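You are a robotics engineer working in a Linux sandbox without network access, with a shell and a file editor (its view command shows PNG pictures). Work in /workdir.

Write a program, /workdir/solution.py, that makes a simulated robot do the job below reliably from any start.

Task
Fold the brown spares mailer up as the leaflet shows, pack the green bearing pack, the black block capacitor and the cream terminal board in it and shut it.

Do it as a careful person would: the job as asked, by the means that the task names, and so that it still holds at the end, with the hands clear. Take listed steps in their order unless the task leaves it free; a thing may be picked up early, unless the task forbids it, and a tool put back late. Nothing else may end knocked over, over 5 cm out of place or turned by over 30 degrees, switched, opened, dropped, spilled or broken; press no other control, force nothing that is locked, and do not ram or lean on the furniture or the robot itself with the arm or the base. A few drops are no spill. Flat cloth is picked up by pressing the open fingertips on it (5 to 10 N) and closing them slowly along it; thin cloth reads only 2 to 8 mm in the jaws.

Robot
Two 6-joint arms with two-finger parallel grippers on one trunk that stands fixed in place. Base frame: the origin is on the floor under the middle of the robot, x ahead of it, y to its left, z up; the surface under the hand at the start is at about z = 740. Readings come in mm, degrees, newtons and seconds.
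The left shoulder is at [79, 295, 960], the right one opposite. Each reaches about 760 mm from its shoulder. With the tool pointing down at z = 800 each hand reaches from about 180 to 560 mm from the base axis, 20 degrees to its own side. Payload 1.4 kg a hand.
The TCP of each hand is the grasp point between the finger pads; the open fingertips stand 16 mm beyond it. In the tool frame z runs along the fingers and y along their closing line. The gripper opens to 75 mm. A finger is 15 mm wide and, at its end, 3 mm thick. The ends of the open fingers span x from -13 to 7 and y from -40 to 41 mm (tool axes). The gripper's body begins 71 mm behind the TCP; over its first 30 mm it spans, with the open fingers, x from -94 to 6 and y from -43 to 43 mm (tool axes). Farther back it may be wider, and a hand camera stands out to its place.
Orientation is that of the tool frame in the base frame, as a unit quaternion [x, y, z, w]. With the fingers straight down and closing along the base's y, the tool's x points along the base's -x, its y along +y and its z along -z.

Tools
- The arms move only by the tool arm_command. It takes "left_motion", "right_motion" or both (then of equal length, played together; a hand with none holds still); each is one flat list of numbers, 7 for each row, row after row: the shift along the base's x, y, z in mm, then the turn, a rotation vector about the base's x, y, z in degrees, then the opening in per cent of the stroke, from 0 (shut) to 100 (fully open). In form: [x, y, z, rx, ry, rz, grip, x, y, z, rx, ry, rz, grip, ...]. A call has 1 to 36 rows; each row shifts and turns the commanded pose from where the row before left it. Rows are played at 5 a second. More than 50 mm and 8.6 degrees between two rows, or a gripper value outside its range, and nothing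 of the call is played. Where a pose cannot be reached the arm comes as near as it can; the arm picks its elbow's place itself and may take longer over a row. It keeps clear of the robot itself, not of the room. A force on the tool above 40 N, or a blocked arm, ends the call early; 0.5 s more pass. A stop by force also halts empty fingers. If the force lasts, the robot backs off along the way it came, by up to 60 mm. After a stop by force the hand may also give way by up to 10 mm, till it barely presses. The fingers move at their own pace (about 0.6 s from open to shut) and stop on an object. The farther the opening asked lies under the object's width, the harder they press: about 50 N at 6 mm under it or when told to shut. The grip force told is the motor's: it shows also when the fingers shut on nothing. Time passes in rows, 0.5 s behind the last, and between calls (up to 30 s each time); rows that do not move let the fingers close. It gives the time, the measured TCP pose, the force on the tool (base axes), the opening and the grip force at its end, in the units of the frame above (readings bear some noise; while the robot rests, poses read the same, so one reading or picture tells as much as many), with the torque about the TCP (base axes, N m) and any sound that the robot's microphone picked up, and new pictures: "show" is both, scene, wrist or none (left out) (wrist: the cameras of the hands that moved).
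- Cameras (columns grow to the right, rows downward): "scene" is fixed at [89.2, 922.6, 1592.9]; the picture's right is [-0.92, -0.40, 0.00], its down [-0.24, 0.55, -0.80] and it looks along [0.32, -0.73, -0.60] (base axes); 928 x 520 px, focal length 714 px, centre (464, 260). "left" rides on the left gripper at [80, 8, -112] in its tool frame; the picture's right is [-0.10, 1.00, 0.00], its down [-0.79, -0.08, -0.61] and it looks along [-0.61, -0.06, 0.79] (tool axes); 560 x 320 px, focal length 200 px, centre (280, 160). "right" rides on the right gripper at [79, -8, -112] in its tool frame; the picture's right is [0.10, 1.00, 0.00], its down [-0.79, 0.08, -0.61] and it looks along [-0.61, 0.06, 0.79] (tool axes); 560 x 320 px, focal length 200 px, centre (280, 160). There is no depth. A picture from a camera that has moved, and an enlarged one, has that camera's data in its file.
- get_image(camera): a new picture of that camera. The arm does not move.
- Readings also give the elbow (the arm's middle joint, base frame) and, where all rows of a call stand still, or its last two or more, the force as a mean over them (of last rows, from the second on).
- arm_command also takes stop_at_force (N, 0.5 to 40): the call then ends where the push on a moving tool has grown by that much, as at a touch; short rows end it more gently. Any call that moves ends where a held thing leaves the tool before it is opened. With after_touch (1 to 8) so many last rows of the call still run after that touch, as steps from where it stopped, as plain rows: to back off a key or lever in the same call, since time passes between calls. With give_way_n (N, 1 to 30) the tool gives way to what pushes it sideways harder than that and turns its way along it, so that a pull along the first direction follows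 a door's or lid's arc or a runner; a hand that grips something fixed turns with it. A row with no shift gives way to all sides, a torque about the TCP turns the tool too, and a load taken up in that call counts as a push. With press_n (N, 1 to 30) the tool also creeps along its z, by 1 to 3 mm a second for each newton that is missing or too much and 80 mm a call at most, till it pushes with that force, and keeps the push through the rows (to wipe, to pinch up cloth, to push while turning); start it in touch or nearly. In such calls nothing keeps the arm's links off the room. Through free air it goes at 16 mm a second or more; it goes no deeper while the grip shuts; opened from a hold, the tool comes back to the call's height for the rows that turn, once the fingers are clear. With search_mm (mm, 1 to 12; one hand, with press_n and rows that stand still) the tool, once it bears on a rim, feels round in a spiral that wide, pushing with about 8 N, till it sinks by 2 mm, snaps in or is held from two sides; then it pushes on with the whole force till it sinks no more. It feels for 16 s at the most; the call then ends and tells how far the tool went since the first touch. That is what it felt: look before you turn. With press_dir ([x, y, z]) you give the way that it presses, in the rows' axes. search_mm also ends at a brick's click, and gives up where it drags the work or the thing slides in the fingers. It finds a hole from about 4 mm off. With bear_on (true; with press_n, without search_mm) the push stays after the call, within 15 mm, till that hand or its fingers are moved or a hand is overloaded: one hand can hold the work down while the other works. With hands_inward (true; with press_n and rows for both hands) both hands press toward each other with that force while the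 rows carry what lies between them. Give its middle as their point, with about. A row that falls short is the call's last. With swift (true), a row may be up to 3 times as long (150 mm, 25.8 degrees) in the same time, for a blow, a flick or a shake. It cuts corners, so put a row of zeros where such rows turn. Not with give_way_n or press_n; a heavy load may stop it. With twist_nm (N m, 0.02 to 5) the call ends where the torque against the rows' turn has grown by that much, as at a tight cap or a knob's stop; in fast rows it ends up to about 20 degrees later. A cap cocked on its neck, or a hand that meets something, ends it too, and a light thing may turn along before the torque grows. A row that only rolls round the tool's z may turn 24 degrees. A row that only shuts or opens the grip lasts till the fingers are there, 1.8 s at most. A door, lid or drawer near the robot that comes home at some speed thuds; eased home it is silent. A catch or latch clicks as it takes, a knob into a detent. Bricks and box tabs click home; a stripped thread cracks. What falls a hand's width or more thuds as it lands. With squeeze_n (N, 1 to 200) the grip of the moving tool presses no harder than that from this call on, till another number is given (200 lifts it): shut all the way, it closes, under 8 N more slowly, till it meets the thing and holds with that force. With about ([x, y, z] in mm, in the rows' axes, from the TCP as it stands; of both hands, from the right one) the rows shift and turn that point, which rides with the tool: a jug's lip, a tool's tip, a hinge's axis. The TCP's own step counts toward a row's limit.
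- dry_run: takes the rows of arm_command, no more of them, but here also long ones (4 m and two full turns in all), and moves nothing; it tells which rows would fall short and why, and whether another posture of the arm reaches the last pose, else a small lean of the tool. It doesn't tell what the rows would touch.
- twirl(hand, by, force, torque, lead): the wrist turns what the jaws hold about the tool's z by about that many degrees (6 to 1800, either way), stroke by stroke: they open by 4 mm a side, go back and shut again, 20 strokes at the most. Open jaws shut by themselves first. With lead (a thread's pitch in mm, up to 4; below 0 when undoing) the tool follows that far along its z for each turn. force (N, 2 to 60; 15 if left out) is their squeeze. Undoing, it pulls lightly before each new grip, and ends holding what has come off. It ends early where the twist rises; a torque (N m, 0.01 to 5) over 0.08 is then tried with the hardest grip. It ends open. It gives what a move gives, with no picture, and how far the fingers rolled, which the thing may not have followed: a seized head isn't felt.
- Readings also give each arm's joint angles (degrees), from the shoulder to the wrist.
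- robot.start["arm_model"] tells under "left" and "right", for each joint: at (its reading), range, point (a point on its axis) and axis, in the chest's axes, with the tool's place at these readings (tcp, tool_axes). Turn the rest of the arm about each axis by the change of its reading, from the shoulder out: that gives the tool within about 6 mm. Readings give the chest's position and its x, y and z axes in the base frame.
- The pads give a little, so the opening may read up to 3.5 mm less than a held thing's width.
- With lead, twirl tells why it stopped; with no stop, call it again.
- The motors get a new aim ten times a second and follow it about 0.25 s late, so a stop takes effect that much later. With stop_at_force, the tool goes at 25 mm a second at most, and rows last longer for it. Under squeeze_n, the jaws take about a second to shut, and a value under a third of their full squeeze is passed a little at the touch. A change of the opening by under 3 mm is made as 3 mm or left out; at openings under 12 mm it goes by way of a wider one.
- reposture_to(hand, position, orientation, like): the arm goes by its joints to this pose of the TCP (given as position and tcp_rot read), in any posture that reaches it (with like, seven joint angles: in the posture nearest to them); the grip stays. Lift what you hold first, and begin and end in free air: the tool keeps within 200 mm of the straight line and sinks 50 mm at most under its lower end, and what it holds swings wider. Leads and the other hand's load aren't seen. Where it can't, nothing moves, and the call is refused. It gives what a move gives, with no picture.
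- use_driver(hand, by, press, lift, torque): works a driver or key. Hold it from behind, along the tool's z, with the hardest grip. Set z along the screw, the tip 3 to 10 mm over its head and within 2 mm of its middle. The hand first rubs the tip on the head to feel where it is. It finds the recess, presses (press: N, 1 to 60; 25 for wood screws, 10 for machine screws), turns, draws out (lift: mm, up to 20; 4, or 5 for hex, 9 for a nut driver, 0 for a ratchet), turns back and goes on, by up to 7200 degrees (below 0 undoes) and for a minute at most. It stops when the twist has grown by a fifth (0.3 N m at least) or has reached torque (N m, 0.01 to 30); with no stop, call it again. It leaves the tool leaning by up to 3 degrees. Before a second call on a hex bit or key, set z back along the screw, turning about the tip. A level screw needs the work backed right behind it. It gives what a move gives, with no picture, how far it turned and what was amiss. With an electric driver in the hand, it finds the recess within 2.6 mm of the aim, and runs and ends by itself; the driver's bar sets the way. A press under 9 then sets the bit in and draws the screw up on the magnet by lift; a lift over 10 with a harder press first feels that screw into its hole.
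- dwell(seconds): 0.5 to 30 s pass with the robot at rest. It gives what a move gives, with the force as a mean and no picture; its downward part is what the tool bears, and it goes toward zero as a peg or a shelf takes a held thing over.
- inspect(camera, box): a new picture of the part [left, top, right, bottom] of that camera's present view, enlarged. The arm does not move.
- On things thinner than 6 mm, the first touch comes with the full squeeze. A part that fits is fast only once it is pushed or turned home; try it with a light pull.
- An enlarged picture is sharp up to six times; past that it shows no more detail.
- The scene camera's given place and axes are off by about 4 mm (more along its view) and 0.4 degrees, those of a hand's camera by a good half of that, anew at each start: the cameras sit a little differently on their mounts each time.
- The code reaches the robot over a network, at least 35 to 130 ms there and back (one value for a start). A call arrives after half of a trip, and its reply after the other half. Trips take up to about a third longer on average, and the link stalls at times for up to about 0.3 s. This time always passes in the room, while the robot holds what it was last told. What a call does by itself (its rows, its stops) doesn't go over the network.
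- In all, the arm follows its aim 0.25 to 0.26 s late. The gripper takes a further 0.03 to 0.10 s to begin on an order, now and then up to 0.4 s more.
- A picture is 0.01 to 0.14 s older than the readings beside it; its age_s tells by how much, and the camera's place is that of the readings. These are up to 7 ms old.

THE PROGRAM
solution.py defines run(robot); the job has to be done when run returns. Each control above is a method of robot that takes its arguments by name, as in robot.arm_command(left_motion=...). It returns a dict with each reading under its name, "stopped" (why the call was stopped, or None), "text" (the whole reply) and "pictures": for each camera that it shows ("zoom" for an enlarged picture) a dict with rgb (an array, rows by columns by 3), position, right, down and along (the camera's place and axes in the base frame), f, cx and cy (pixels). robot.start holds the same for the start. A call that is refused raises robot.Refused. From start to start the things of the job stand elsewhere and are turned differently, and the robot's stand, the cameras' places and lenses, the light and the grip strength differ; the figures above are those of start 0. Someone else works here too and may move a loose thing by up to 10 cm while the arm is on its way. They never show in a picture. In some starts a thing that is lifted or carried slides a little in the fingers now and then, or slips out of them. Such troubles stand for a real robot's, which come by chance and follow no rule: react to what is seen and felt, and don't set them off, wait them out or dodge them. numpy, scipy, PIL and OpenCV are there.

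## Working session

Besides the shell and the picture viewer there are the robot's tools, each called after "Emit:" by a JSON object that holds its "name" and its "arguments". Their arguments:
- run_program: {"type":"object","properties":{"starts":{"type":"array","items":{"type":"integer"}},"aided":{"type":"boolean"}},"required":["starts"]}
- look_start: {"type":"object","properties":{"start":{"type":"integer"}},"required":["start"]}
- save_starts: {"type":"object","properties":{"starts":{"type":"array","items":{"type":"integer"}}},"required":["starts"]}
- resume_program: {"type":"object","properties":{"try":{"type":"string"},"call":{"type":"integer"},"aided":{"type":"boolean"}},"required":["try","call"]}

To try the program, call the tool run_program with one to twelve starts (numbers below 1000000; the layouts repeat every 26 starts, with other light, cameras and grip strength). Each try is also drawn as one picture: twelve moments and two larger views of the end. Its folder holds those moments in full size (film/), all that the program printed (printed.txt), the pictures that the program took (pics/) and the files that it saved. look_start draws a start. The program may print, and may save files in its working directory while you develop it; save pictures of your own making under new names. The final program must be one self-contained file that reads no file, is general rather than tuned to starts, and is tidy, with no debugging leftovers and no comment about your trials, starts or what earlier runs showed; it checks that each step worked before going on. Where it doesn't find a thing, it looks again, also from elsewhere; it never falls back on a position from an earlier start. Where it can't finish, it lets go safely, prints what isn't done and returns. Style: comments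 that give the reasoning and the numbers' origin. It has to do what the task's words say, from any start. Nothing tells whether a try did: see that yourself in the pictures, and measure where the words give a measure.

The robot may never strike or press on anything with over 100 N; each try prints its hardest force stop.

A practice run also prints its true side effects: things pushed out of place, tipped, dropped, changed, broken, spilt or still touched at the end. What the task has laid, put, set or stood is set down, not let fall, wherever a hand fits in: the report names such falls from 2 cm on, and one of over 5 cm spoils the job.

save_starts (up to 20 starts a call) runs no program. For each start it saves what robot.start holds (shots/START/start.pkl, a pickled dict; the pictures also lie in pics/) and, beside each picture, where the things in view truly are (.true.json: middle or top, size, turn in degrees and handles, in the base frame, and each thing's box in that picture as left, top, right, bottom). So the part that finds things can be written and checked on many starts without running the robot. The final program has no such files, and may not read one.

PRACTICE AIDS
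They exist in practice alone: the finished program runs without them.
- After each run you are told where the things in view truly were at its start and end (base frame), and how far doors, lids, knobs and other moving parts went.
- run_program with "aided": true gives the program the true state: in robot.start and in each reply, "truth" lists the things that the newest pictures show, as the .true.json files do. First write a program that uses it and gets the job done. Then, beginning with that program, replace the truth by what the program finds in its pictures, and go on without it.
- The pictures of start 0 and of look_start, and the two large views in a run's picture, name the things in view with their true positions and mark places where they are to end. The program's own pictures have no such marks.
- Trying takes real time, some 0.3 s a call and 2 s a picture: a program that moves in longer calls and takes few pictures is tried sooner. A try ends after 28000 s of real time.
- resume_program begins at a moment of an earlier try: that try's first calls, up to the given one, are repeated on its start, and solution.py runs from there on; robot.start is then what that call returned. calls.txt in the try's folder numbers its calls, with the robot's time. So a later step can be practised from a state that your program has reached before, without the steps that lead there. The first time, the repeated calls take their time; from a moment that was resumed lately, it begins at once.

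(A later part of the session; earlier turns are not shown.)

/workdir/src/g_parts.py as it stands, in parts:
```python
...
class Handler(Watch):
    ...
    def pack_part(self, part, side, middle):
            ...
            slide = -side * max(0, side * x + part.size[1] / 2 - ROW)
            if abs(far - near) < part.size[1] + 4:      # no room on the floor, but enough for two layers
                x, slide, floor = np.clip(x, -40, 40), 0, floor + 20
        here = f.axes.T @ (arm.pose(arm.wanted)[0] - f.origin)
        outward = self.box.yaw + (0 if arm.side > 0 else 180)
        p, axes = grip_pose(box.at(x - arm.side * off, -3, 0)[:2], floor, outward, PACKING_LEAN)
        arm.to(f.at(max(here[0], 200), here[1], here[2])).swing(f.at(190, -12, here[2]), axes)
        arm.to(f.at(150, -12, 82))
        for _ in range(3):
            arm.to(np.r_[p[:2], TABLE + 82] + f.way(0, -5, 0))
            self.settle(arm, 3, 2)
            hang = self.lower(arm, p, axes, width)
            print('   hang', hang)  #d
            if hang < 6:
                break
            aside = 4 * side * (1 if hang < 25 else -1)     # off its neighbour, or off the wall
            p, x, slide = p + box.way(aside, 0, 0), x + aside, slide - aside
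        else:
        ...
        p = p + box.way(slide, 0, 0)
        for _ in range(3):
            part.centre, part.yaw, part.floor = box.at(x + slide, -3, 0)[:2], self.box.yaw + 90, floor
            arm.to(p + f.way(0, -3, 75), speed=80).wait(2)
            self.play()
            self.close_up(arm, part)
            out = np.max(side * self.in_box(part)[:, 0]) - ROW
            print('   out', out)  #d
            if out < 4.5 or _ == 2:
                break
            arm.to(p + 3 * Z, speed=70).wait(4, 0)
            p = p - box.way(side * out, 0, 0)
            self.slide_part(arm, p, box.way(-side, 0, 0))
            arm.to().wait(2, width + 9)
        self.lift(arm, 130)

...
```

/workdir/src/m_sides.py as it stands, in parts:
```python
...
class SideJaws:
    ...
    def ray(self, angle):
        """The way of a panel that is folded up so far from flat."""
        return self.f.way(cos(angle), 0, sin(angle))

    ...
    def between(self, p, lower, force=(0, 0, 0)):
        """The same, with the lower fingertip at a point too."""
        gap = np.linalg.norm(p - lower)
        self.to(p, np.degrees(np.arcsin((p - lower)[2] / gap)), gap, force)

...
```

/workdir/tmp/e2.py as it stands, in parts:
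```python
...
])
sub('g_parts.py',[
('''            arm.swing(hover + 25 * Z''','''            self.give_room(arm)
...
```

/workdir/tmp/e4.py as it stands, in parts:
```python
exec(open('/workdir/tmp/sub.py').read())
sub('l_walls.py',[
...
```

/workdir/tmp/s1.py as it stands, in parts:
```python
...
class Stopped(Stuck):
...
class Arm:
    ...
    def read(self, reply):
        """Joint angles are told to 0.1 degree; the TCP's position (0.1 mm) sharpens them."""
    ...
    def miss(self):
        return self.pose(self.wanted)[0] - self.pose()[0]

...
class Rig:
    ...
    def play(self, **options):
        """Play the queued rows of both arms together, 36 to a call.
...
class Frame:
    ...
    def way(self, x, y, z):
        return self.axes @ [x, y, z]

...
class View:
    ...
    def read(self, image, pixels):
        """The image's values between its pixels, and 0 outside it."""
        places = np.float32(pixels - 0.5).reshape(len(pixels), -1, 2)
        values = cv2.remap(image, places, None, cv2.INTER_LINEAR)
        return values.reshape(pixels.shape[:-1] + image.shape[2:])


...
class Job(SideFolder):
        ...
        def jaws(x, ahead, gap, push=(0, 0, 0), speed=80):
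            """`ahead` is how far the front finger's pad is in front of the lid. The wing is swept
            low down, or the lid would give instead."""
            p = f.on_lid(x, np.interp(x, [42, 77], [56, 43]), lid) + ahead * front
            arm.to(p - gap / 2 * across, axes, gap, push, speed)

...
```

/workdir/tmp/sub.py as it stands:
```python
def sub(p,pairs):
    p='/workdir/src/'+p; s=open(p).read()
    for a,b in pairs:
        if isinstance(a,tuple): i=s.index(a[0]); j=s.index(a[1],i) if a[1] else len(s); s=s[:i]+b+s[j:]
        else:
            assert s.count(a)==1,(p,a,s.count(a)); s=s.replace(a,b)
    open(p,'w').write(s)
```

```bash
cd /workdir; cat src/m_sides.py src/n_lid.py
```

```text
# ------------------------------------------------------------------------------- the side walls


class SideJaws:
    """A hand at a side wall. Its upper fingertip bears on the inner wall, 38 mm from the crease;
    the lower one later holds the outer wall up. The tilt is the fingers' from upright, outward."""
    Y, RADIUS = -14, 38

    def __init__(self, arm, box):
        self.arm, self.f = arm, box.frame(arm)

    def at(self, x, z):
        return self.f.at(x, self.Y, z)

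    def ray(self, angle):
        """The way of a panel that is folded up so far from flat."""
        return self.f.way(cos(angle), 0, sin(angle))

    def axes(self, tilt):
        """The hand leans toward the robot to keep its body off the lid."""
        lean = np.interp(tilt, [35, 55], [32, 22])
        return self.f.aim((-sin(tilt) * cos(lean), sin(lean), -cos(tilt) * cos(lean)), -Y)

    def contact(self, outer, inner):
        """Where the upper fingertip is with the outer wall at one angle and the inner wall at the
        other to it. Of the two creases between them the one farther from the finger yields first.
        While the inner wall is flatter than the finger, its rim rides on the finger."""
        top, way = outer + np.interp(inner, [0, 50, 120, 150], [0, 16, 75, 92]), outer + inner
        steep, rest = max(way, 42), INNER_END - INNER - self.RADIUS
        return (self.at(OUTER, CARD / 2) + (TOP - OUTER) * self.ray(outer) + (INNER - TOP) * self.ray(top)
                + (self.RADIUS + rest) * self.ray(way) - rest * self.ray(steep) + 3.5 * self.ray(steep - 90))

    def to(self, p, tilt, gap, force=(0, 0, 0), couple=0, shut=False):
        """Queue the upper fingertip to p, where it pushes with that force."""
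        middle = p + gap / 2 * self.ray(-tilt)
        moment = np.cross(p - middle, force) + couple * np.cross(self.ray(0), self.ray(90))
        self.arm.to(middle, self.axes(tilt), 0 if shut else gap, speed=70, push=np.r_[force, moment])

    def between(self, p, lower, force=(0, 0, 0)):
        """The same, with the lower fingertip at a point too."""
        gap = np.linalg.norm(p - lower)
        self.to(p, np.degrees(np.arcsin((p - lower)[2] / gap)), gap, force)

    def straddle(self, p, tilt, x, force, **more):
        """The same, with the lower finger touching the outer wall at x: with its tip or, tilted
        inward, with its face on the wall's top corner."""
        out, _, up = self.f.axes.T @ (self.at(x, 60) - p)
        self.to(p, tilt, out / cos(tilt) if tilt > 0 else out * cos(tilt) - up * sin(tilt), force, **more)


class SideFolder(WallFolder):
    def sides(self):
        """An inner wall is prised only after that side's ears, or the hand would hook it."""
        for arm in (self.right, self.left):
            side = SIDES[arm.side]
            self.fold({side + "front ear": (86, 68), side + "back ear": (86, 68)}, self.fold_ears, arm)
            self.fold({side + "inner wall": (11, 7.5)}, self.prise_side, arm)
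        save(self, 'ears')  #d
        self.latch_side(self.left, True)
        save(self, 's1')  #d
        self.latch_side(self.right, False)
        save(self, 's2')  #d

    def prise_side(self, arm, effort):
        """No farther than 36 degrees: a crease that was bent more would later yield before the one
        above it, and the tabs would miss their slots."""
        self.prise(arm, (INNER, -10), X, INNER_END - INNER, 36, effort, least_lean=20)

    def latch_side(self, arm, first):
        """Each of the two tabs clicks as it drops into its slot, and the wall then stays upright."""
        side, self.clicks = SIDES[arm.side], 0
        locked = {side + name: angle for name, angle in (
            ("outer wall", 89.5), ("wall top", 82), ("inner wall", 98), ("front ear", 90), ("back ear", 90))}
        for count in range(4):
            self.recentre()
            self.attempt(self.roll_side, arm, first)
            self.look(locked | {"front wall": 88, "back wall": 89} | ({} if first else {"lid": -27}),
                      [side + "outer wall"])
            if self.box.angles[side + "outer wall"] > 80 and (self.clicks >= 2 or count >= 2):
                self.box, self.free = self.box.but(locked), self.free - set(locked)
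                return
            print('RETRY side', self.clicks); save(self, f'retry{self.robot.n}')  #d
        raise Stuck(f"the {side}side wall did not latch")

    def roll_side(self, arm, first):
        """The wall's top clears the ears only while the front and back walls are within 5 degrees
        of upright. Till the first side holds them so, the hands have to."""
        holder = self.other(arm)
        if first:
            self.hold_inside(holder)
            self.prop(arm, -1)
            self.unprop(arm, -1)
        else:
            self.lean_lid_back(holder)
        self.raise_side(arm)
        self.meet()
        holder.to().back(95)
        if first:
            self.prop(holder, 1)
        else:
            holder.posture(REST, OPEN)
        self.probe(arm, 'propped')  #d
        self.play()
        self.close_side(arm)
        if first:
            self.unprop(holder, 1)
        self.play()
        arm.wait(2, 50).to().back(70)
        self.play(squeeze_n=200)
        self.lift(arm, 130)

    def prop(self, arm, end):
        """Push the back (1) or the front (-1) wall upright, where its ears meet the base."""
        f = self.box.frame(arm)
        axes = f.aim((-2.2, 0.1, -1), -Y) if end > 0 else f.aim((-1, 0.5, -1), X - Y)
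        arm.swing(f.at(165, 0, 85), axes, 0).to(f.at(165, end * 95, 60)).to(f.at(62, end * 90, 42))
        self.settle(arm, 3)
        arm.to(f.at(62, 60 if end > 0 else -64, 42), push=f.way(0, -1.2 * end, 0), speed=60).wait(2)

    def unprop(self, arm, end):
        f = self.box.frame(arm)
        arm.to(f.at(66, end * 85, 42)).to(f.at(165, end * 95, 70))

    def lean_lid_back(self, holder):
        """Hold the base, and bend the lid back with the gripper's body so that it is out of the way
        of the hands that pack. The body meets it 82 mm behind the fingertips and 85 mm above."""
        f = self.box.frame(holder)
        self.hold(holder, 20, 0, (-0.3, 0.55, -1), -Y)
        holder.to(axes=f.aim((-0.2, 0.03, -1), -Y),
                  push=np.r_[f.way(0, 3, -14), np.cross(f.way(0, 82, 85), f.way(0, 3.3, -3.3))]).wait(8)
        holder.to(axes=f.aim((-0.3, 0.55, -1), -Y), push=-14 * Z)

    def raise_side(self, arm):
        """Lift the side by its inner wall while the jaws open, till the outer wall is upright
        against the lower fingertip and the inner wall lies level under the upper one."""
        jaws = SideJaws(arm, self.box)
        if self.box.angles[SIDES[arm.side] + "outer wall"] > 25:    # it has been up before, and stands half rolled
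            p, lower = jaws.contact(90, 86), jaws.at(94, 30)
            arm.swing(jaws.at(170, 120), jaws.axes(35), 60)
            for out, up in ((55, 45), (55, 8), (0, 8)):
                jaws.between(p + jaws.f.way(out, 0, up), lower + jaws.f.way(out, 0, up))
            return
        self.slip_under(arm, jaws.at(220, 0), jaws.at(195, 0), jaws.axes(55))
        for outer, inner, gap in ((10, 20, 0), (20, 22, 0), (30, 24, 20), (40, 26, 45), (52, 28, 68),
                                  (66, 30, 70), (78, 34, 70)):
            jaws.to(jaws.contact(outer, inner), 56, gap, (1 + outer / 100) * jaws.ray(outer + inner / 2 + 90))
        # The push on the inner wall, square to it, turns from inward to downward.
        for outer, inner, x, z, inward, down in ((90, 36, 108, 34, 2.4, 1.5), (91, 52, 102, 32, 2, 2.5),
                                                 (91, 70, 97, 31, 1.1, 3.3), (90, 86, 94, 30, 0.5, 3.8)):
            jaws.between(jaws.contact(outer, inner), jaws.at(x, z), inward * jaws.ray(180) - down * Z)

    def close_side(self, arm):
        """Roll the inner wall down and pinch it to the outer one. The tabs would jam on the base,
        so the hand rolls outward as it shuts, which lifts them; rolled inward, it drives them home."""
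        jaws = SideJaws(arm, self.box)
        for inner, tilt, x in ((102, 22, 93), (118, 10, 92), (132, 0, 91), (145, -7, 91), (157, -12, 90.5)):
            jaws.straddle(jaws.contact(89, inner), tilt, x, -4.5 * Z)
        self.probe(arm, 'rolled')  #d
        self.play()
        for x, z, tilt in ((69, 24, -10), (74, 26, -6), (80, 28, 0)):
            jaws.straddle(jaws.at(x, z), tilt, 90, -4 * Z, shut=True)
        arm.wait(3)
        self.play(squeeze_n=22)
        self.probe(arm, 'pinched')  #d
        for z, tilt in ((26.5, -7), (25, -14), (23, -21)):
            jaws.straddle(jaws.at(80, z), tilt, 90, -9 * Z, shut=True, couple=400)
            self.play()
            self.probe(arm, f'down {tilt}')  #d
            if self.clicks >= 2:
                break
        arm.to(arm.pose()[0], jaws.axes(0), push=-2 * Z)

# -------------------------------------------------------------------------------------- the lid

DEPTH = TUCK - LID      # of the lid, from its hinge to the tuck's crease


class LidFrame(Frame):
    """The mailer's frame once the back wall is upright. The lid's angles count from upright toward
    the front."""

    def __init__(self, arm, box):
        super().__init__(box.centre, box.yaw, arm.side)

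    def ray(self, angle):
        return self.way(0, -sin(angle), cos(angle))

    def on_lid(self, x, height, lid):
        return self.at(x, WALL + 1, LID - WALL + CARD / 2) + height * self.ray(lid)


class Job(SideFolder):
    def flaps(self):
        """A wing under 88 degrees would land on the side wall's top."""
        for arm in (self.right, self.left):
            self.fold({SIDES[arm.side] + "lid wing": (93, 89)}, self.fold_wing, arm)
        save(self, 'wings')  #d
        self.fold({"tuck": (52, 40)}, self.crease_tuck, self.left, also={"lid": -12})
        save(self, 'flaps')  #d

    def shut(self):
        self.fold({"lid": (90, 86)}, self.shut_lid, self.right, also={"tuck": 88})

    def fold_wing(self, arm, effort):
        """The other hand clasps its own side wall meanwhile."""
        holder = self.other(arm)
        f = self.box.frame(holder)
        p = f.at(85, -28, 46)
        holder.swing(p + 65 * Z, f.aim((0, sin(40), -cos(40)), -Y), 36).to(p + 25 * Z)
        self.settle(holder, 2)
        holder.to(p, speed=60).wait(3, 6).to(push=-7 * Z)
        self.pinch_wing(arm, min(170, 156 + 6 * effort))
        self.meet()
        holder.to().wait(2, 36).to(by=65 * Z)
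        self.lift(arm, 160)

    def pinch_wing(self, arm, top):
        """The hand comes from the side. Its front finger sweeps the wing round while the other goes
        behind the lid; then the jaws close till the wing is at the angle `top`."""
        f = LidFrame(arm, self.box)
        lid, wing = self.box.angles["lid"], self.box.angles[SIDES[arm.side] + "lid wing"]
        up, front = f.ray(lid), f.ray(lid + 90)
        axes = attitude(f.way(-cos(15), 0, 0) - up * sin(15) - front * sin(10), -up)
        across = axes[:, 1] * np.sign(axes[:, 1] @ front)

        def jaws(x, ahead, gap, push=(0, 0, 0), speed=80):
            """`ahead` is how far the front finger's pad is in front of the lid. The wing is swept
            low down, or the lid would give instead."""
            p = f.on_lid(x, np.interp(x, [42, 77], [56, 43]), lid) + ahead * front
            arm.to(p - gap / 2 * across, axes, gap, push, speed)

        def behind(angle):
            """The jaws whose front finger bears on the wing at this angle, 37 mm from its crease."""
            ahead = 37 * sin(angle) - 3 * cos(angle) + np.interp(angle, [0, 20, 60, 100], [0, 10, 8, 0])
            gap = max(30, ahead + np.interp(angle, [70, 120], [20, 8]))
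            return WING + 37 * cos(angle) + 2 * sin(angle), ahead, gap

        x, ahead, gap = (113, -16, 30) if wing < 40 else behind(wing - 25)
        arm.swing(f.on_lid(155, 70, lid) + (ahead - 10) * front - gap / 2 * across, axes, gap)
        jaws(x, ahead, gap)
        self.settle(arm, 3)
        for angle in range(0 if wing < 40 else 80, 121, 20):
            force = np.clip((angle - wing) / 10, 0, 2.8)
            jaws(*behind(angle), force * (f.way(-sin(angle), 0, 0) + max(0, cos(angle)) * front))
        ahead = 48.8 * sin(top) - 5
        jaws(42, 30, 39, f.way(-2, 0, 0))
        jaws(26, 27, 37, f.way(-2, 0, 0))
        jaws(26, ahead, ahead + 11)
        arm.wait(2)
        self.probe(arm, 'wing pinched')  #d
        self.dwell(6)
        jaws(27, 40, 54)
        jaws(36, 58, OPEN)
        jaws(130, 68, OPEN, speed=150)

    def crease_tuck(self, arm, effort):
        """Pinch the tuck at its crease and roll it forward to 95 degrees. It keeps some 53, so that
        its spring will hold the shut lid against the front wall."""
        f, lid = LidFrame(arm, self.box), self.box.angles["lid"]

        def pose(lid, pitch, gap, beyond=8):
            """The rear finger's pad on the tuck, which points along `pitch`."""
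            axes = attitude(-f.ray(pitch) * cos(20) - f.way(sin(20), 0, 0), f.way(1, 0, 0))
            return f.on_lid(15, DEPTH, lid) + beyond * f.ray(pitch) + (gap - CARD) / 2 * f.ray(pitch - 90), axes

        arm.swing(*pose(lid, lid + 38, 60, 75), 60).to(*pose(lid, lid + 38, 60, 25))
        self.settle(arm, 2.5)
        arm.to(*pose(lid, lid + 38, 60), speed=60)
        for gap in (45, 33, 22, 12, 3):
            arm.to(*pose(lid, lid + 38, gap), gap)
        arm.wait(2, 0)
        self.probe(arm, 'tuck pinched')  #d
        self.play()
        bend = 170 * np.cross(f.ray(0), f.ray(90))
        for angles in np.linspace((lid, lid + 38), (-14, 78), 6)[1:]:
            arm.to(*pose(*angles, CARD), push=np.r_[-4 * Z, bend])
        self.probe(arm, 'tuck folded')  #d
        self.dwell(6)
        arm.to(*pose(-12, 60, CARD), push=-4 * Z).to(*pose(-9, 46, CARD), push=-3 * Z).to().wait(2, 30).back(70)

    def shut_lid(self, arm, effort):
        """The front fingertip sticks on the tuck and steers both creases: the tuck has to be at
        103 degrees or more to pass inside the front wall. The lid is caged between the fingers till
        the tuck is in; then the rear finger presses it home."""
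        f, radius = LidFrame(arm, self.box), 36
        lid0 = self.box.angles["lid"]
        tuck0 = min(self.box.angles["tuck"], 73)    # it is seen edge on, and never keeps more
        cage = 2 * radius * cos(113 / 2) + CARD * sin(113 / 2)
        lead = np.zeros(3)

        def on_tuck(lid, tuck, clear=0):
            return (f.on_lid(8, DEPTH, lid) + radius * f.ray(lid + tuck)
                    + (CARD / 2 + clear) * f.ray(lid + tuck - 90))

        def on_back(lid):
            return f.on_lid(8, DEPTH - radius, lid) + CARD / 2 * f.ray(lid - 90)

        def pose(front, pitch, gap=cage):
            """The hand whose front fingertip's lowest corner is at this point."""
            axes = attitude(f.ray(180 + pitch) * cos(22) - f.way(sin(22), 0, 0), f.way(1, 0, 0))
            return front + gap / 2 * f.ray(pitch - 90) - 5 * axes[:, 0], axes, gap

        def balance(lid, tuck):
            """The push on the tuck that matches both creases' moments."""
            square = YIELD * 145 / radius * np.clip((tuck - tuck0) / 42, 0, 1)
            hinge = YIELD * 154 * np.clip((lid - lid0) / 20, 0, 1)
            along = (hinge - square * (radius + DEPTH * cos(tuck))) / (DEPTH * sin(tuck))
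            return square * f.ray(lid + tuck + 90) + along * f.ray(lid + tuck)

        def follow(p, axes, gap, push, tries):
            """The wrist gives by 4 mm a newton, so what the hand misses is added to its aim."""
            for _ in range(tries):
                arm.to(p + lead, axes, gap, push, speed=50)
                self.play()
                miss = f.way(*(f.axes.T @ (p - arm.pose()[0]) * [0, 1, 1]))
                lead[:] = np.clip(lead + 0.7 * miss, -18, 18)
                if np.linalg.norm(miss) < 2:
                    break
            return np.linalg.norm(miss)

        if lid0 > 68:       # the tuck is in already
            self.press(arm, on_back(lid0), pose(on_back(lid0), 0)[1], 8)
            arm.to(on_back(91), push=-12 * Z, speed=30)
        else:
            arm.swing(*pose(on_tuck(lid0, tuck0, 32), 22)).to(*pose(on_tuck(lid0, tuck0, 10), 22))
            self.settle(arm, 2)
            # The tuck leads, which keeps the push within the fingertip's friction. The cage closes
            # early, while its push is still mostly downward and doesn't slide the box.
            caged = max(38, lid0 + 8)
            tucks = np.maximum.accumulate([tuck0, tuck0 + 14, 82, 90, 95, 104, 113])
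            for part, tuck in zip((0, 0.1, 0.24, 0.44, 0.72, 0.9, 1), tucks):
                lid, pitch = lid0 + part * (caged - lid0), np.interp(part, [0, 0.72, 1], [22, 15, caged - 33.5])
                follow(*pose(on_tuck(lid, tuck), pitch), balance(lid, tuck), 1 if part < 1 else 3)
                if part in (0, 0.44, 1): self.probe(arm, f'{lid:.0f} {tuck:.0f}', [arm.name]); print('lead', lead)  #d
            for lid in np.linspace(caged, 67, 5)[1:]:
                miss = follow(*pose(on_tuck(lid, 113), lid - 33.5), f.way(0, 1.5, -3), 2 if lid < 67 else 3)
            self.probe(arm, f'{lid:.0f}', [arm.name]); print('lead', lead, miss)  #d
            if miss > 7:
                raise Stopped("the lid does not come down")
            for lid, pitch, gap in ((72, 22, 46), (77, 11, 58), (83, 3, 72), (91, 0, 72)):
                p, axes, gap = pose(on_back(lid) - gap * f.ray(pitch - 90), pitch, gap)
                arm.to(p + lead / 2, axes, gap, np.r_[-5 * Z, np.cross(gap / 2 * f.ray(pitch - 90), -5 * Z)], 40)
            arm.to(push=-9 * Z)
        self.probe(arm, 'shut', ['scene'])  #d
        self.dwell(8)
        arm.to(arm.pose()[0]).to(by=60 * Z, speed=60)


def run(robot):
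    job = Job(robot)
    steps = [("set the blank out", job.set_out), ("raise the front and back walls", job.walls),
             ("fold the ears in and roll the side walls", job.sides), ("pack the parts", job.pack),
             ("fold the wings and the tuck", job.flaps), ("shut the lid", job.shut)]
    try:
        while steps:
            steps[0][1]()
            del steps[0]
    except (Stuck, robot.Refused) as trouble:
        with suppress(Stuck, robot.Refused):
            job.retreat()
        print(f"Stopped: {trouble}. Not done: " + "; ".join(name for name, _ in steps) + ".")
```

```bash
cd /workdir; cat t/m1.py; cat t/mock.py; cat mk.sh; cat lg.sh; cat tmp/sub.py; cat mock/view.py | head -30
```

```text
def run(robot):
    job=mockjob(robot); robot.trace=None
    job.attempt(job.roll_side,job.left,True); job.look()
def mockjob(robot):
    job=Job.__new__(Job); rb=Counted(robot); Rig.__init__(job, rb); job.parts=[]; job.goal=400+0j; job.free=set(NAMES[1:])
    for a in job.arms: a.offset=np.array(robot.cal[a.name][0]); a.shift=np.array(robot.cal[a.name][1])
    SAG[:]=0; PLAY[:]=0
    job.box=true_box(job)
    def look(job,*a,**k): job.stand_by(); job.box=true_box(job); tell(job,'look'); print('    hits',robot.report())
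    Job.look=look
    def pr(job,arm,tag='',pic=()): probe(job,arm,tag+' f%d'%len(robot.film)) if job.play() is None else 0; print('    hits',robot.report())
    Job.probe=pr
    global save,print
    save=lambda *a:None; print=builtins.print
    job.stand_by()
    return job
#!/bin/bash
# mk.sh main.py "mock args"
cd /workdir; cat src/[a-z]_*.py src/dev.py $1 > tmp/s1.py; OMP_NUM_THREADS=1 timeout 550 python3 mock/go.py "$2" tmp/s1.py
#!/bin/bash
# lg.sh run from to : compact log
sed -n "/${2:-.}/,/${3:-ZZZZ}/p" /workdir/runs/$1/log.txt | grep -v "File \|~~~\|^    [a-z]\|<function\|^before\|^after\|^moved\|\^\^\^" | sed 's/ dq \[[^]]*\]//; s/  */ /g; s/\[ /[/g; s/,tilt0//; s/; the commanded pose.*//; s/out of reach, approached as far as the arm can/OOR/' | awk '{ if ($0 ~ /^ (r|l) tip|^ share/) printf " %s", $0; else printf "\n%s", $0 } END {print ""}' | cut -c1-230
def sub(p,pairs):
    p='/workdir/src/'+p; s=open(p).read()
    for a,b in pairs:
        if isinstance(a,tuple): i=s.index(a[0]); j=s.index(a[1],i) if a[1] else len(s); s=s[:i]+b+s[j:]
        else:
            assert s.count(a)==1,(p,a,s.count(a)); s=s.replace(a,b)
    open(p,'w').write(s)
# view.py "indices" "eye offset" 
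import sys
exec(open('/workdir/mock/sim.py').read())
m=eval('Mock('+open('/workdir/tmp/args').read()+')'); m.film=pickle.load(open('/workdir/tmp/film.pkl','rb')); idx=list(eval(sys.argv[1]))
at=m.film[idx[0]][1][:3]*1e3+[0,0,50]; m.sheet(idx,at+(eval(sys.argv[2]) if len(sys.argv)>2 else (-450,-300,380)),at,cols=min(3,len(idx)))
```

```bash
cd /workdir; ls runs | tail -30; grep -n "rolled\|pinched\|down \|look LOW\|look ROW\|RETRY\|propped" -A1 runs/056_start1/log.txt | cut -c1-220 | tail -60
```

```text
050_start18
051_start18
052_start18
053_start0
053_start18
053_start3
053_start6
054_start11
054_start18
054_start3
054_start5
055_start0
055_start11
055_start18
055_start3
055_start5
055_start9
056_start0
056_start1
056_start11
056_start12
056_start15
056_start18
056_start2
056_start22
056_start4
056_start5
056_start6
056_start8
057_start15
72-      r tip [ 49.  -61.6  20.1] miss [-4.   0.2  7.1] F [ -0.3  -0.9 -18.1] dq [-0.1 -0.7 -0.2  0.7 -1.3 -0.9] gap 57.2
--
79:[rolled] c126 t299 box(409,-8,-88,tilt0) LLW14
80-      l tip [ 59.  191.7  38.4] miss [ 15.2 -17.8 -15.5] F [  2.2  -1.7 -14.1] dq [-0.3  0.6  1.6  3.6 -0.4  0.1] gap 49.4
--
121:[rolled] c200 t459 box(420,-6,-86,tilt0) BW73 RBE99 RFE97 RIW8
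122-      r tip [159.4 -12.5  17.8] miss [-0.6  2.6  7.5] F [ -0.2  -0.5 -11.5] dq [ 0.6 -0.9  0.3 -0.1  1.7 -0.2] gap 53.3
--
134:[rolled] c231 t522 box(421,-9,-86,tilt0) LFE98 LIW34 LWT9
135-      l tip [163.4 -11.   19. ] miss [-5.   1.1  6.3] F [ -0.9  -0.8 -11.8] dq [ 0.7 -1.   0.   0.1  0.6  0.5] gap 56.7
--
142:[propped] c252 t566 box(428,-3,-78,tilt0) BW46 FW69 LBE111 LFE121 LIW48 LOW99 LWT22 RBE112
143-      l tip [ 68.5 -15.5  53.4] miss [ 1.4  1.5 -3.3] F [-1.2  1.1 -5.1] dq [-0.1  0.7  0.  -0.7  0.4  0. ] gap 63.2
144:[rolled] c253 t568 box(433,-8,-78,tilt0) BW52 FW60 LBE130 LFE151 LIW51 LOW111 RBE118
145-      l tip [47.1 -9.  60.1] miss [ 33.   -5.  -30.7] F [  1.9   6.1 -14.9] dq [-1.2  3.9  1.8  0.5  3.   0.1] gap 32.8
146:[pinched] c255 t570 box(433,-8,-78,tilt0) BW47 FW56 LBE137 LFE154 LIW34 LOW115 LWT48
147-      l tip [51.9 -7.7 57. ] miss [ 33.1  -6.2 -29. ] F [  0.8   5.4 -14.2] dq [-1.2  3.6  0.6  2.6  3.1 -0.7] gap 0.0
148:[down -7] c256 t572 box(433,-8,-78,tilt0) BW40 FW54 LFE158 LIW46 LOW117 LWT56 RBE115
149-      l tip [43.8  1.  45. ] miss [ 43.2 -15.  -17.7] F [ 5.8 -0.4 -8.8] dq [-1.   1.1  1.6  6.1  3.5 -0.5] gap 0.0
150:[down -14] c257 t573 box(433,-8,-78,tilt0) FW52 LBE140 LOW119 LWT57
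151-      l tip [41.   1.9 42.1] miss [ 47.8 -15.9 -14.9] F [ 6.  -0.1 -9.2] dq [-1.1  0.9  2.1  6.4  3.7 -0.3] gap 0.0
152:[down -21] c258 t574 box(433,-8,-78,tilt0) FW50 LBE142 LFE159
153-      l tip [38.7  2.8 39.1] miss [ 51.8 -16.8 -12.1] F [ 6.7 -0.8 -8.8] dq [-1.3  1.3  1.4  8.2  3.3 -0.2] gap 0.0
154:[look LOW LWT LIW] c264 t582 box(424,30,-83,tilt0) FW67 LBE83 LFE93 LIW27 LOW69 LWT30 RBE85
155-      share 0.67 (424,30,-83) LOW61 LWT83 LIW98 | d(-0.4,-0.4,-0.2) FW+12 RFE+7 RLW-3 LFE-11 LBE-8 LOW-8 LWT+52 LIW+71
156:[look LOW LWT LIW] c267 t582 box(424,30,-83,tilt0) 
157-      share 0.73 (423,29,-83) LOW61 LWT83 LIW98 | d(-1.6,-0.9,-0.0) FW+7 RFE+6 RLW-3 LFE-10 LBE-8 LOW-8 LWT+52 LIW+71
158:RETRY side 0
159-CHECKPOINT retry267 call 267
--
163:[propped] c278 t618 box(432,37,-77,tilt0) BW44 FW72 LBE113 LFE116 LIW38 LOW97 LWT36 RBE110
164-      l tip [ 68.4 -16.7  52.7] miss [ 1.5  2.7 -2.6] F [ 0.1  0.4 -3.7] dq [-0.3  0.8 -0.2 -0.6  0.1 -0.2] gap 63.2
165:[rolled] c279 t620 box(437,31,-77,tilt0) BW53 FW57 LBE139 LFE153 LOW114 RBE120
166-      l tip [ 46.5 -10.6  56. ] miss [ 33.6  -3.4 -26.6] F [  2.4   6.5 -15.1] dq [-1.3  3.8  1.5  0.6  3.5 -0.3] gap 32.5
167:[pinched] c281 t622 box(438,31,-77,tilt0) BW45 FW51 LBE147 LFE158 LIW28 LOW119 LWT50 RBE118
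168-      l tip [56.1 -2.6 54.9] miss [ 28.9 -11.4 -26.8] F [  0.9   4.3 -13.1] dq [-0.7  3.3  0.7  2.8  2.6 -0.7] gap 7.0
169:[down -7] c282 t624 box(438,31,-77,tilt0) BW42 FW48 LBE151 LFE160 LOW123 LWT63
170-      l tip [51.4 -2.5 49.4] miss [ 35.5 -11.5 -22. ] F [  3.8   3.4 -15.2] dq [-1.2  2.3  1.6  3.1  2.7 -0.2] gap 0.0
171:[down -14] c283 t625 box(438,31,-77,tilt0) BW40 FW43 LBE152 LFE159 LOW125 LWT67
172-      l tip [48.9 -1.7 47.4] miss [ 39.9 -12.3 -20.2] F [  4.7   3.3 -14.8] dq [-1.4  2.1  2.   3.6  2.8  0.4] gap 0.0
173:[down -21] c284 t626 box(438,31,-77,tilt0) BW37 FW39 LFE156 LIW26 LOW127 LWT72 RBE116
174-      l tip [46.9 -1.3 45.6] miss [ 43.6 -12.7 -18.6] F [  5.6   3.4 -15.2] dq [-1.7  2.1  2.2  4.1  2.5  0.7] gap 0.0
175:[look LOW LWT LIW] c290 t634 box(438,31,-76,tilt0) BW34 FW61 LBE89 LFE94 LOW74 LWT37 RBE85
176-      share 0.67 (438,32,-77) LOW57 LWT83 LIW99 | d(-0.7,1.0,-0.5) FW+5 BW+8 RFE+6 RBE+3 RLW-3 LFE-11 LBE-14 LOW-17 LWT+46 LIW+71 LLW-3
177:[look LOW LWT LIW] c293 t634 box(438,31,-76,tilt0) 
178-      share 0.74 (437,31,-76) LOW59 LWT82 LIW98 | d(-1.5,0.1,-0.3) FW+6 BW+7 RFE+6 RBE+3 RLW-3 LFE-10 LBE-15 LOW-15 LWT+45 LIW+71 LLW-3
179:RETRY side 0
180-CHECKPOINT retry293 call 293
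--
183:[look LOW LWT LIW] c303 t657 box(438,32,-76,tilt0) BW41 FW78
184-      share 0.60 (440,31,-77) LOW66 LWT82 LIW98 | d(1.5,-1.6,-0.6) FW-10 RFE+6 RBE+3 RLW-3 LFE-9 LBE-14 LOW-8 LWT+46 LIW+71 LLW-4
185:[look LOW LWT LIW] c306 t657 box(438,32,-76,tilt0) 
186-      share 0.80 (441,31,-77) LOW66 LWT82 LIW98 | d(2.7,-0.9,-0.8) FW-4 RFE+5 RBE+3 RLW-3 LFE-9 LBE-14 LOW-8 LWT+45 LIW+70 LLW-3
187:RETRY side 0
188-CHECKPOINT retry306 call 306
--
193:[look LOW LWT LIW] c322 t692 box(438,32,-77,tilt0) 
194-      share 0.74 (438,34,-77) LOW58 LWT82 LIW98 | d(-0.4,1.9,0.5) RFE+4 RBE+3 RLW-4 LFE-8 LBE-14 LOW-16 LWT+45 LIW+70 LLW-3
195:RETRY side 0
196-CHECKPOINT retry322 call 322
```

```bash
cd /workdir; ./lg.sh 056_start1 'CHECKPOINT walls' 'propped' | head -50; echo; ./lg.sh 056_start15 'CHECKPOINT walls' 'RETRY side' | head -60
```

```text
CHECKPOINT walls call 176
== walls done, cpu 17
[flat] c179 t410 box(419,-13,-85) BW69 RBE145  r tip [54.8 35. 25.2] miss [-0.8 -1.8 -5.2] F [-1.4 1.2 -0.8] gap 0.0
[flat] c184 t424 box(419,-13,-85) BW67 FW77 RBE84 RFE149  r tip [54.3 -33.9 20.4] miss [-0.4 0.7 -0.4] F [-1.5 0.4 -0.1] gap 0.0
[look RFE RBE] c189 t436 box(419,-13,-85) RFE85  share 0.94 (420,-13,-85) RFE90 RBE85 FW80 BW68 | d(0.7,-0.1,-0.1) FW+4 RFE+5
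lean 20 force 18.0 landed 5.8 0.4
slid 4 -3.6 0.6
gap 72.8 miss [2.5 2.8 1.7]
[rolled] c200 t459 box(420,-6,-86) BW73 RBE99 RFE97 RIW8  r tip [159.4 -12.5 17.8] miss [-0.6 2.6 7.5] F [-0.2 -0.5 -11.5] gap 53.3
[look RIW] c205 t465 box(420,-6,-87) BW76 RBE85 RFE85  share 0.94 (421,-6,-87) RIW9 | d(0.6,-0.2,0.4) FW+4 RFE+6
[flat] c211 t478 box(420,-6,-87) BW30 LBE126  l tip [53.7 34.3 21.9] miss [0.3 -1.1 -1.9] F [-2.1 4. 0.2] gap 0.0
[flat] c216 t491 box(420,-6,-87) BW41 LBE74 LFE152  l tip [52.9 -36.6 22.2] miss [1. 3.4 -2.2] F [-0.6 0.2 -0.8] gap 0.0
[look LFE LBE] c221 t504 box(420,-6,-87) LFE87  share 0.90 (421,-6,-87) LFE82 LBE74 FW80 BW41 | d(1.1,-0.6,0.3) FW+4 RFE+6 LFE-5
lean 20 force 18.0 landed 4.2 0.1
slid 4 -4.0 0.7
gap 69.4 miss [3. -4.4 2.7]
[rolled] c231 t522 box(421,-9,-86) LFE98 LIW34 LWT9  l tip [163.4 -11. 19. ] miss [-5. 1.1 6.3] F [-0.9 -0.8 -11.8] gap 56.7
[look LIW] c236 t530 box(420,-10,-85) LFE87 LIW11 LWT1  share 0.92 (422,-10,-85) LIW12 | d(1.4,0.2,-0.5) FW+4 RFE+5 RLW-3 LFE-5
CHECKPOINT ears call 236
felt -0.3
[under] c246 t550 box(421,-10,-85) FW84 LIW16 LOW3 LWT2  l tip [193.2 -18.7 6.9] miss [1.8 4.7 -1.4] F [-2.1 0.7 -1.3] gap 0.0
[propped] c252 t566 box(428,-3,-78) BW46 FW69 LBE111 LFE121 LIW48 LOW99 LWT22 RBE112


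CHECKPOINT walls call 179
== walls done, cpu 16
[flat] c183 t383 box(416,-20,-84) RBE146  r tip [53.5 31.8 21.3] miss [0.5 1.4 -1.3] F [-0.5 1. -0.4] gap 0.0
[flat] c188 t396 box(416,-20,-84) FW78 RBE86 RFE153  r tip [54.4 -35.8 18. ] miss [-0.5 2.6 2. ] F [-0.5 -0.3 0.6] gap 0.0
[look RFE RBE] c193 t409 box(416,-20,-84) RBE74 RFE86  share 0.90 (417,-19,-84) RFE84 RBE78 FW82 BW69 | d(1.3,1.2,0.4) FW+4 RBE+3
lean 20 force 18.0 landed 4.2 1.7
slid 5 -2.0 1.6
gap 73.2 miss [1.8 3.4 0.5]
[rolled] c204 t432 box(417,-18,-84) BW87 FW72 RBE87 RFE124  r tip [156.5 -24. 17.8] miss [3.9 14. 7.6] F [2.4 1.4 -14.6] gap 50.0
[look RIW] c209 t438 box(418,-17,-84) BW77 FW71 RFE86  share 0.77 (418,-16,-84) RIW2 | d(-0.4,1.6,-0.4) FW+3 BW-3 lid+3 RBE-5
RETRY ['right inner wall']
CHECKPOINT retry209 call 209
lean 20 force 20.0 landed 7.4 1.5
slid 6 -2.6 1.4
gap 73.5 miss [4.2 5.4 1.4]
[rolled] c222 t461 box(421,-13,-86) BW89 RBE102 RFE119 RIW7  r tip [153.6 -18.1 19. ] miss [4.8 8.1 7.6] F [1.7 0.4 -15.4] gap 51.4
[look RIW] c227 t467 box(420,-12,-87) BW77 RBE86 RFE86  share 0.94 (420,-11,-87) RIW7 | d(-0.1,1.6,-0.1) 
RETRY ['right inner wall']
CHECKPOINT retry227 call 227
lean 20 force 22.0 landed 7.1 1.9
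slid 7 -7.3 1.7
gap 73.4 miss [2.6 4. 1.3]
[rolled] c241 t492 box(431,3,-93) BW92 RBE92 RFE102 RIW50 RWT4  r tip [154. -20.9 23. ] miss [-1.7 10.9 4.7] F [1.2 1.1 -18.6] gap 50.0
[look RIW] c246 t498 box(432,3,-93) BW77 RBE86 RFE86 RIW21 RWT2  share 0.91 (432,3,-93) RIW20 | d(0.6,-0.2,-0.4) 
[flat] c251 t510 box(432,3,-93) BW72 LBE145  l tip [53.9 31.6 20.5] miss [0. 1.6 -0.5] F [-0.7 1.1 -0.3] gap 0.0
[flat] c256 t524 box(432,3,-93) FW77 LBE86 LFE152  l tip [52.1 -35.4 23.6] miss [1.9 2.2 -3.6] F [-0.1 0.3 -0. ] gap 0.0
[look LFE LBE] c261 t536 box(432,3,-93) LFE87  share 0.93 (433,3,-93) LFE90 LBE87 FW80 BW72 | d(1.2,0.4,-0.4) FW+4 LFE+3
lean 20 force 18.0 landed 4.5 0.5
slid 5 -5.8 0.7
gap 73.4 miss [2.7 -3.8 1.2]
[rolled] c273 t560 box(434,-3,-92) BW79 LBE102 LFE109 LIW6  l tip [153.3 -14.5 18.1] miss [3.3 4.6 7.2] F [1.4 0.1 -13.8] gap 51.8
[look LIW] c278 t567 box(433,-5,-91) BW77 LBE86 LFE87  share 0.93 (433,-4,-91) LIW7 | d(0.6,1.0,0.1) FW+4 LFE+3
RETRY ['left inner wall']
CHECKPOINT retry278 call 278
lean 20 force 20.0 landed 5.7 0.7
slid 5 -7.1 0.6
gap 73.4 miss [3.8 -3.9 1.7]
[rolled] c290 t589 box(443,-18,-86) BW91 LBE89 LFE100 LIW46 LWT2  l tip [156.3 -19.8 20.2] miss [-2.4 9.8 6.3] F [1.2 0.7 -16.8] gap 52.6
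[look LIW] c295 t596 box(443,-18,-86) BW77 LBE86 LFE87 LIW18 LWT-0  share 0.93 (442,-18,-86) LIW17 | d(-0.5,0.3,-0.1) FW+3 LFE+3 LLW-3
CHECKPOINT ears call 295
felt 0.0
[under] c307 t618 box(443,-18,-86) FW84 LIW22 LOW2 LWT2  l tip [191.7 -13.1 11.1] miss [3.3 -0.6 -4.8] F [-0.5 0.4 0.1] gap 0.0
[propped] c311 t631 box(437,-12,-88) BW84 LBE90 LFE90 LIW59 LOW90 LWT39 RLW-3  l tip [74.9 -21.1 42.2] miss [-5. 7.1 7.9] F [-0.6 0.4 -2.7] gap 63.1
[rolled] c312 t634 box(436,-14,-86) LIW118 LWT45 RLW-2  l tip [85.4 -21.5 19.4] miss [-5.2 7.5 10. ] F [0.2 -0.8 0.3] gap 31.8
[pinched] c314 t635 box(435,-10,-87) LIW124 LWT54  l tip [93.8 -21.8 20. ] miss [-8.8 7.8 8. ] F [-0.5 0.5 -2.3] gap 9.9
[down -7] c315 t637 box(435,-10,-87) LIW120 LWT60  l tip [96. -22.9 18.3] miss [-9. 8.9 9. ] F [1.7 -1.8 0.1] gap 11.5
[down -14] c316 t638 box(435,-11,-87)   l tip [97. -22.9 18.7] miss [-8.2 8.9 8.5] F [1.1 -1.5 0.6] gap 16.4
[down -21] c317 t640 box(435,-11,-87)   l tip [98.5 -23. 18.4] miss [-8. 9. 8.7] F [0.3 -1.1 0.6] gap 22.0
[look LOW LWT LIW] c323 t648 box(414,-14,-82) LBE86 LFE87 LIW69 LOW52 LWT33  share 0.80 (415,-12,-82) LOW49 LWT81 LIW97 | d(0.6,1.7,-0.0) BW-5 LFE+3 LOW-3 LWT+47 LIW+28
RETRY side 0
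```

```bash
cd /workdir; for r in runs/056_start* ; do n=$(basename $r); ./lg.sh $n | grep "^\[propped\|^\[rolled\] .*OW\|^\[rolled\] .*IW1[0-9][0-9]\|^\[pinched" | sed "s/^/$n /; s/056_start//; s/ c[0-9]* t[0-9]* box([^)]*)//" | cut -c1-170; done | head -70
```

```text
0 [propped] BW91 LBE90 LFE90 LIW42 LOW90 LWT51  l tip [73. -19.6 45.1] miss [-3.1 5.6 5.1] F [-0.1 0.2 -2.4] gap 63.1
0 [pinched] BW90 LIW96 LWT74  l tip [85. -19.9 25.2] miss [0. 5.9 2.9] F [0.7 0.2 -2.3] gap 15.6
0 [propped] RBE90 RFE90 RIW27 RLW22 ROW90 RWT62  r tip [70.3 -17.6 46.4] miss [-0.4 3.6 3.7] F [0.3 -0.1 -2.9] gap 63.1
0 [pinched] RIW95 RWT74  r tip [85.8 -18.5 25.7] miss [-0.8 4.6 2.3] F [0.3 0.4 -3.3] gap 16.2
1 [propped] BW46 FW69 LBE111 LFE121 LIW48 LOW99 LWT22 RBE112  l tip [68.5 -15.5 53.4] miss [1.4 1.5 -3.3] F [-1.2 1.1 -5.1] gap 63.2
1 [rolled] BW52 FW60 LBE130 LFE151 LIW51 LOW111 RBE118  l tip [47.1 -9. 60.1] miss [33. -5. -30.7] F [1.9 6.1 -14.9] gap 32.8
1 [pinched] BW47 FW56 LBE137 LFE154 LIW34 LOW115 LWT48  l tip [51.9 -7.7 57. ] miss [33.1 -6.2 -29. ] F [0.8 5.4 -14.2] gap 0.0
1 [propped] BW44 FW72 LBE113 LFE116 LIW38 LOW97 LWT36 RBE110  l tip [68.4 -16.7 52.7] miss [1.5 2.7 -2.6] F [0.1 0.4 -3.7] gap 63.2
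1 [rolled] BW53 FW57 LBE139 LFE153 LOW114 RBE120  l tip [46.5 -10.6 56. ] miss [33.6 -3.4 -26.6] F [2.4 6.5 -15.1] gap 32.5
1 [pinched] BW45 FW51 LBE147 LFE158 LIW28 LOW119 LWT50 RBE118  l tip [56.1 -2.6 54.9] miss [28.9 -11.4 -26.8] F [0.9 4.3 -13.1] gap 7.0
11 [propped] BW90 LBE90 LFE90 LIW32 LOW90 LWT60 RLW-2  l tip [76.2 -20.6 44. ] miss [-6. 6. 5.7] F [-2.5 1.5 -4.8] gap 63.0
11 [pinched] BW86 LIW87 LWT80  l tip [89.8 -20.7 22.2] miss [-4.8 6.7 5.8] F [0.2 -0.2 -1.4] gap 19.2
11 [propped] lid-22 RBE90 RFE90 RIW34 ROW90 RWT58  r tip [72.5 -20. 46.1] miss [-2.6 6. 4. ] F [-0.8 0.8 -3.5] gap 63.0
11 [pinched] RIW89 RWT78  r tip [88. -21.5 22.6] miss [-3. 7.6 5.4] F [0.3 0.1 -1.9] gap 19.0
12 [propped] BW91 LBE90 LFE89 LIW32 LOW89 LWT63  l tip [73.6 -18.6 43.6] miss [-3.7 4.6 6.5] F [-0.8 0.7 -3.1] gap 63.1
12 [pinched] BW87 LIW100 LWT72  l tip [87.6 -19.6 23.6] miss [-2.6 5.6 4.4] F [0.2 0.4 -2.9] gap 15.3
12 [propped] lid-27 RBE90 RFE90 RIW24 ROW90 RWT66  r tip [71.7 -19.1 45.2] miss [-1.8 5.1 4.9] F [-0.2 0.1 -2.9] gap 63.1
12 [pinched] RIW99 RWT72  r tip [86.6 -20.9 23.1] miss [-1.5 6.9 4.9] F [0.6 -0.9 -0.5] gap 14.8
15 [propped] BW84 LBE90 LFE90 LIW59 LOW90 LWT39 RLW-3  l tip [74.9 -21.1 42.2] miss [-5. 7.1 7.9] F [-0.6 0.4 -2.7] gap 63.1
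15 [rolled] LIW118 LWT45 RLW-2  l tip [85.4 -21.5 19.4] miss [-5.2 7.5 10. ] F [0.2 -0.8 0.3] gap 31.8
15 [pinched] LIW124 LWT54  l tip [93.8 -21.8 20. ] miss [-8.8 7.8 8. ] F [-0.5 0.5 -2.3] gap 9.9
15 [propped] BW80 LBE98 LIW78 LOW78  l tip [75.8 -23.7 38.9] miss [-5.9 9.7 11.2] F [1.4 -0.3 0.7] gap 62.9
15 [rolled] BW85 LBE90 LFE90 LIW115 LOW90 LWT48 lid-8  l tip [84.7 -21.7 18.5] miss [-4.6 7.7 10.9] F [0.5 -1.2 2.6] gap 32.2
15 [pinched] LIW122 LWT57  l tip [94. -24.8 16.8] miss [-9. 10.9 11.2] F [0.5 -0.8 1.8] gap 8.5
18 [propped] BW88 LBE90 LFE90 LIW36 LOW90 LWT57  l tip [73.2 -18. 44.3] miss [-3.3 4. 5.8] F [-0.4 -0.3 -3.3] gap 63.0
18 [pinched] LIW95 LWT74  l tip [87.5 -21.8 23. ] miss [-2.5 7.8 5. ] F [0.5 -0.1 -1.6] gap 16.4
18 [propped] lid-30 RBE90 RIW28 ROW90 RWT65  r tip [73.1 -20.3 44.4] miss [-3.2 6.3 5.8] F [-0.6 0.6 -3.4] gap 63.0
18 [pinched] RIW87 RWT80  r tip [82.2 -15.7 26.1] miss [2.8 1.8 1.9] F [1.1 -0.8 -1.1] gap 17.1
22 [propped] BW90 LBE90 LFE89 LIW32 LOW89 LWT62  l tip [73. -21.3 43.3] miss [-3.1 7.3 6.8] F [1.2 -0.3 -0.3] gap 62.8
22 [pinched] BW88 LIW80 LWT85  l tip [84.5 -19.4 24.6] miss [0.5 5.5 3.4] F [0.7 0.2 -2.3] gap 19.4
22 [propped] lid-10 RBE90 RFE90 RIW27 ROW90 RWT65  r tip [71.9 -20.2 45.7] miss [-2. 6.2 4.4] F [-1. 1.1 -3.8] gap 62.8
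22 [pinched] RIW78 RWT86  r tip [88.7 -20.9 23.6] miss [-3.7 6.9 4.4] F [0.4 -0.3 -1. ] gap 20.4
5 [propped] BW89 LBE89 LFE89 LIW29 LOW89 LWT66  l tip [74.9 -22.9 43.7] miss [-5. 8.9 6.4] F [-0.4 0.3 -2.2] gap 63.1
5 [rolled] LIW60 LOW90 LWT98  l tip [76.9 -20.7 23.4] miss [3.2 6.7 6. ] F [1.3 -0.9 0.5] gap 31.5
5 [pinched] BW87 LIW97 LWT73  l tip [85.1 -20.2 23.8] miss [-0.1 6.2 4.2] F [0.9 -0.5 -0.9] gap 15.6
5 [propped] lid-12 RBE90 RFE90 RIW32 ROW90 RWT60  r tip [72.6 -16.5 45.5] miss [-2.7 2.5 4.7] F [-0.4 0.1 -3.2] gap 63.1
5 [pinched] RIW97 RWT73  r tip [87.1 -18.3 25.3] miss [-2.1 4.4 2.7] F [0.3 -0.2 -2.3] gap 15.6
8 [propped] BW90 LFE90 LIW26 LOW90 LWT67  l tip [74.3 -20.9 44. ] miss [-4.4 6.9 6.1] F [-0.5 0.2 -2.3] gap 63.1
8 [pinched] BW86 LIW78 LWT86  l tip [87.1 -21.3 26. ] miss [-2.1 7.3 2. ] F [0.3 0.4 -2.8] gap 19.6
```

```bash
cd /workdir; cat > tmp/e1.py <<'E'
exec(open('/workdir/tmp/sub.py').read())
sub('m_sides.py',[
("""            for out, up in ((55, 45), (55, 8), (0, 8)):
                jaws.between(p + jaws.f.way(out, 0, up), lower + jaws.f.way(out, 0, up))
            return
""","""            for out, up, inward, down in ((55, 45, 0, 0), (55, 12, 0, 0), (28, 12, 0, 0), (14, 12, 2, 0),
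                                          (0, 12, 3.5, 0), (0, 0, 1.5, 3)):
                shift = jaws.f.way(out, 0, up)
                jaws.between(p + shift, lower + shift, inward * jaws.ray(180) - down * Z)
            return
"""),
("""        self.play()
        for x, z, tilt in ((69,""","""        self.play()
        if np.linalg.norm(arm.miss()) > 20:
            raise Stopped("the inner wall does not roll down")
        for x, z, tilt in ((69,"""),
])
sub('g_parts.py',[
("""        for _ in range(3):
            part.centre, part.yaw, part.floor = box""","""        for last in (False, False, True):
            part.centre, part.yaw, part.floor = box"""),
("out < 4.5 or _ == 2","out < 4.5 or last"),
])
E
python3 tmp/e1.py; cat tmp/args; cat t/mock.py t/m1.py > tmp/mm.py; time ./mk.sh tmp/mm.py "$(cat tmp/args)" | cut -c1-260
```

```text
blank=(415,0,-90),edge=300,angles={'lid':0,'back wall':78,'front wall':82,'left outer wall':52,'left wall top':52,'left inner wall':45,'right inner wall':12,**{a+b:86 for a in('left ','right ') for b in('front ear','back ear')}}[propped f111] c8 t25 box(415,3,-89,tilt0) BW92 FW82 LBE89 LFE89 LIW56 LOW72 LWT57 lid-3 RBE86 RFE86 RIW12 RLW-4
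      l tip [ 74.6 -18.7  40.5] miss [-4.7  4.7  9.6] F [ 0.6 -1.9  1.1] dq [-0.3 -0.6 -0.5 -0.5 -1.7  0.1] gap 63.0
    hits back wall/Rtip 5, base/Rtip 29, front wall/Ltip 3, Linner wall/Ltip 13, Louter wall/Ltip 21, Rbody/Rlid wing 10
[rolled f122] c9 t27 box(405,11,-89,tilt0) BW86 LFE90 LIW96 LOW90 LWT67 lid-0 RLW-0
      l tip [ 93.1 -27.3  23. ] miss [-12.9  13.3   6.4] F [-0.9  1.2 -4.1] dq [ 0.  -0.3 -0.6 -2.9 -0.3  0.1] gap 33.3
    hits back wall/Rtip 2, Linner wall/Ltip 45, Louter wall/Ltip 41, Rbody/Rlid wing 4
[pinched f129] c10 t29 box(406,11,-90,tilt0) LIW119 LWT61
      l tip [ 96.5 -25.3  24.1] miss [-11.5  11.3   3.9] F [-0.5  0.7 -1.4] dq [ 0.8  0.5 -0.7 -2.8  0.9 -0.1] gap 9.2
    hits back wall/Rtip 12, Lfinger/Louter wall 22, Linner wall/Ltip 39, Louter wall/Ltip 30
[down -7 f133] c11 t30 box(406,11,-90,tilt0) LIW109 LWT71
      l tip [ 98.5 -25.   23.5] miss [-11.6  11.    3.8] F [ 0.8 -0.2 -4.7] dq [ 0.4  0.2 -0.5 -3.   0.1 -0.3] gap 14.5
    hits Lfinger/Louter wall 18, Linner wall/Ltip 23, Louter wall/Ltip 15
[down -14 f136] c12 t31 box(406,11,-90,tilt0) LIW101 LWT80
      l tip [100.3 -25.   23. ] miss [-11.5  11.    4.2] F [ 0.4 -0.5 -3.4] dq [ 0.5  0.  -0.5 -2.9  0.4 -0.9] gap 19.3
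    hits back wall/Rtip 2, Lfinger/Louter wall 18, Linner wall/Ltip 25, Louter wall/Ltip 16
[down -21 f139] c13 t32 box(406,11,-90,tilt0) LIW95 LWT85
      l tip [102.  -25.1  22.7] miss [-11.4  11.1   4.3] F [-0.1 -0.5 -2.3] dq [ 0.7  0.  -0.5 -2.9  1.  -1.3] gap 24.2
    hits back wall/Rtip 1, Lfinger/Louter wall 20, Linner wall/Ltip 28, Louter wall/Ltip 14
[look] c16 t39 box(375,39,-85,tilt0) BW76 LBE86 LFE86 LIW65 LOW53 LWT43
    hits back wall/Rtip 1, Lfinger/Linner wall 10, Lfinger/Louter wall 13, Linner wall/Ltip 23, Louter wall/Ltip 21
wall 18 s, film 169
real	0m19.861s
user	0m19.238s
sys	0m0.181s
```

```bash
cd /workdir; ls runs/056_start5 | grep -v "^z\|^look\|^spot" ; grep -ril "forearm" runs/056_start5 runs/055_start9 2>/dev/null | head; head -5 runs/056_start5/calls.txt; cat runs/056_start5/printed.txt | tail -5; sed -n 1,80p mock/sim.py | cut -c1-200 | grep -n "near" 
```

```text
back.pkl
calls.txt
ears.pkl
film
film.png
flaps.pkl
log.txt
packed.pkl
pics
placed.pkl
printed.txt
prised.pkl
retry394.pkl
s1.pkl
s2.pkl
solution.py
survey017.pkl
walls.pkl
wing.pkl
wings.pkl
runs/056_start5/log.txt
1 2.9 s arm_command
2 2.9 s get_image
3 3.7 s inspect
4 5.1 s arm_command
5 9.5 s arm_command
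```

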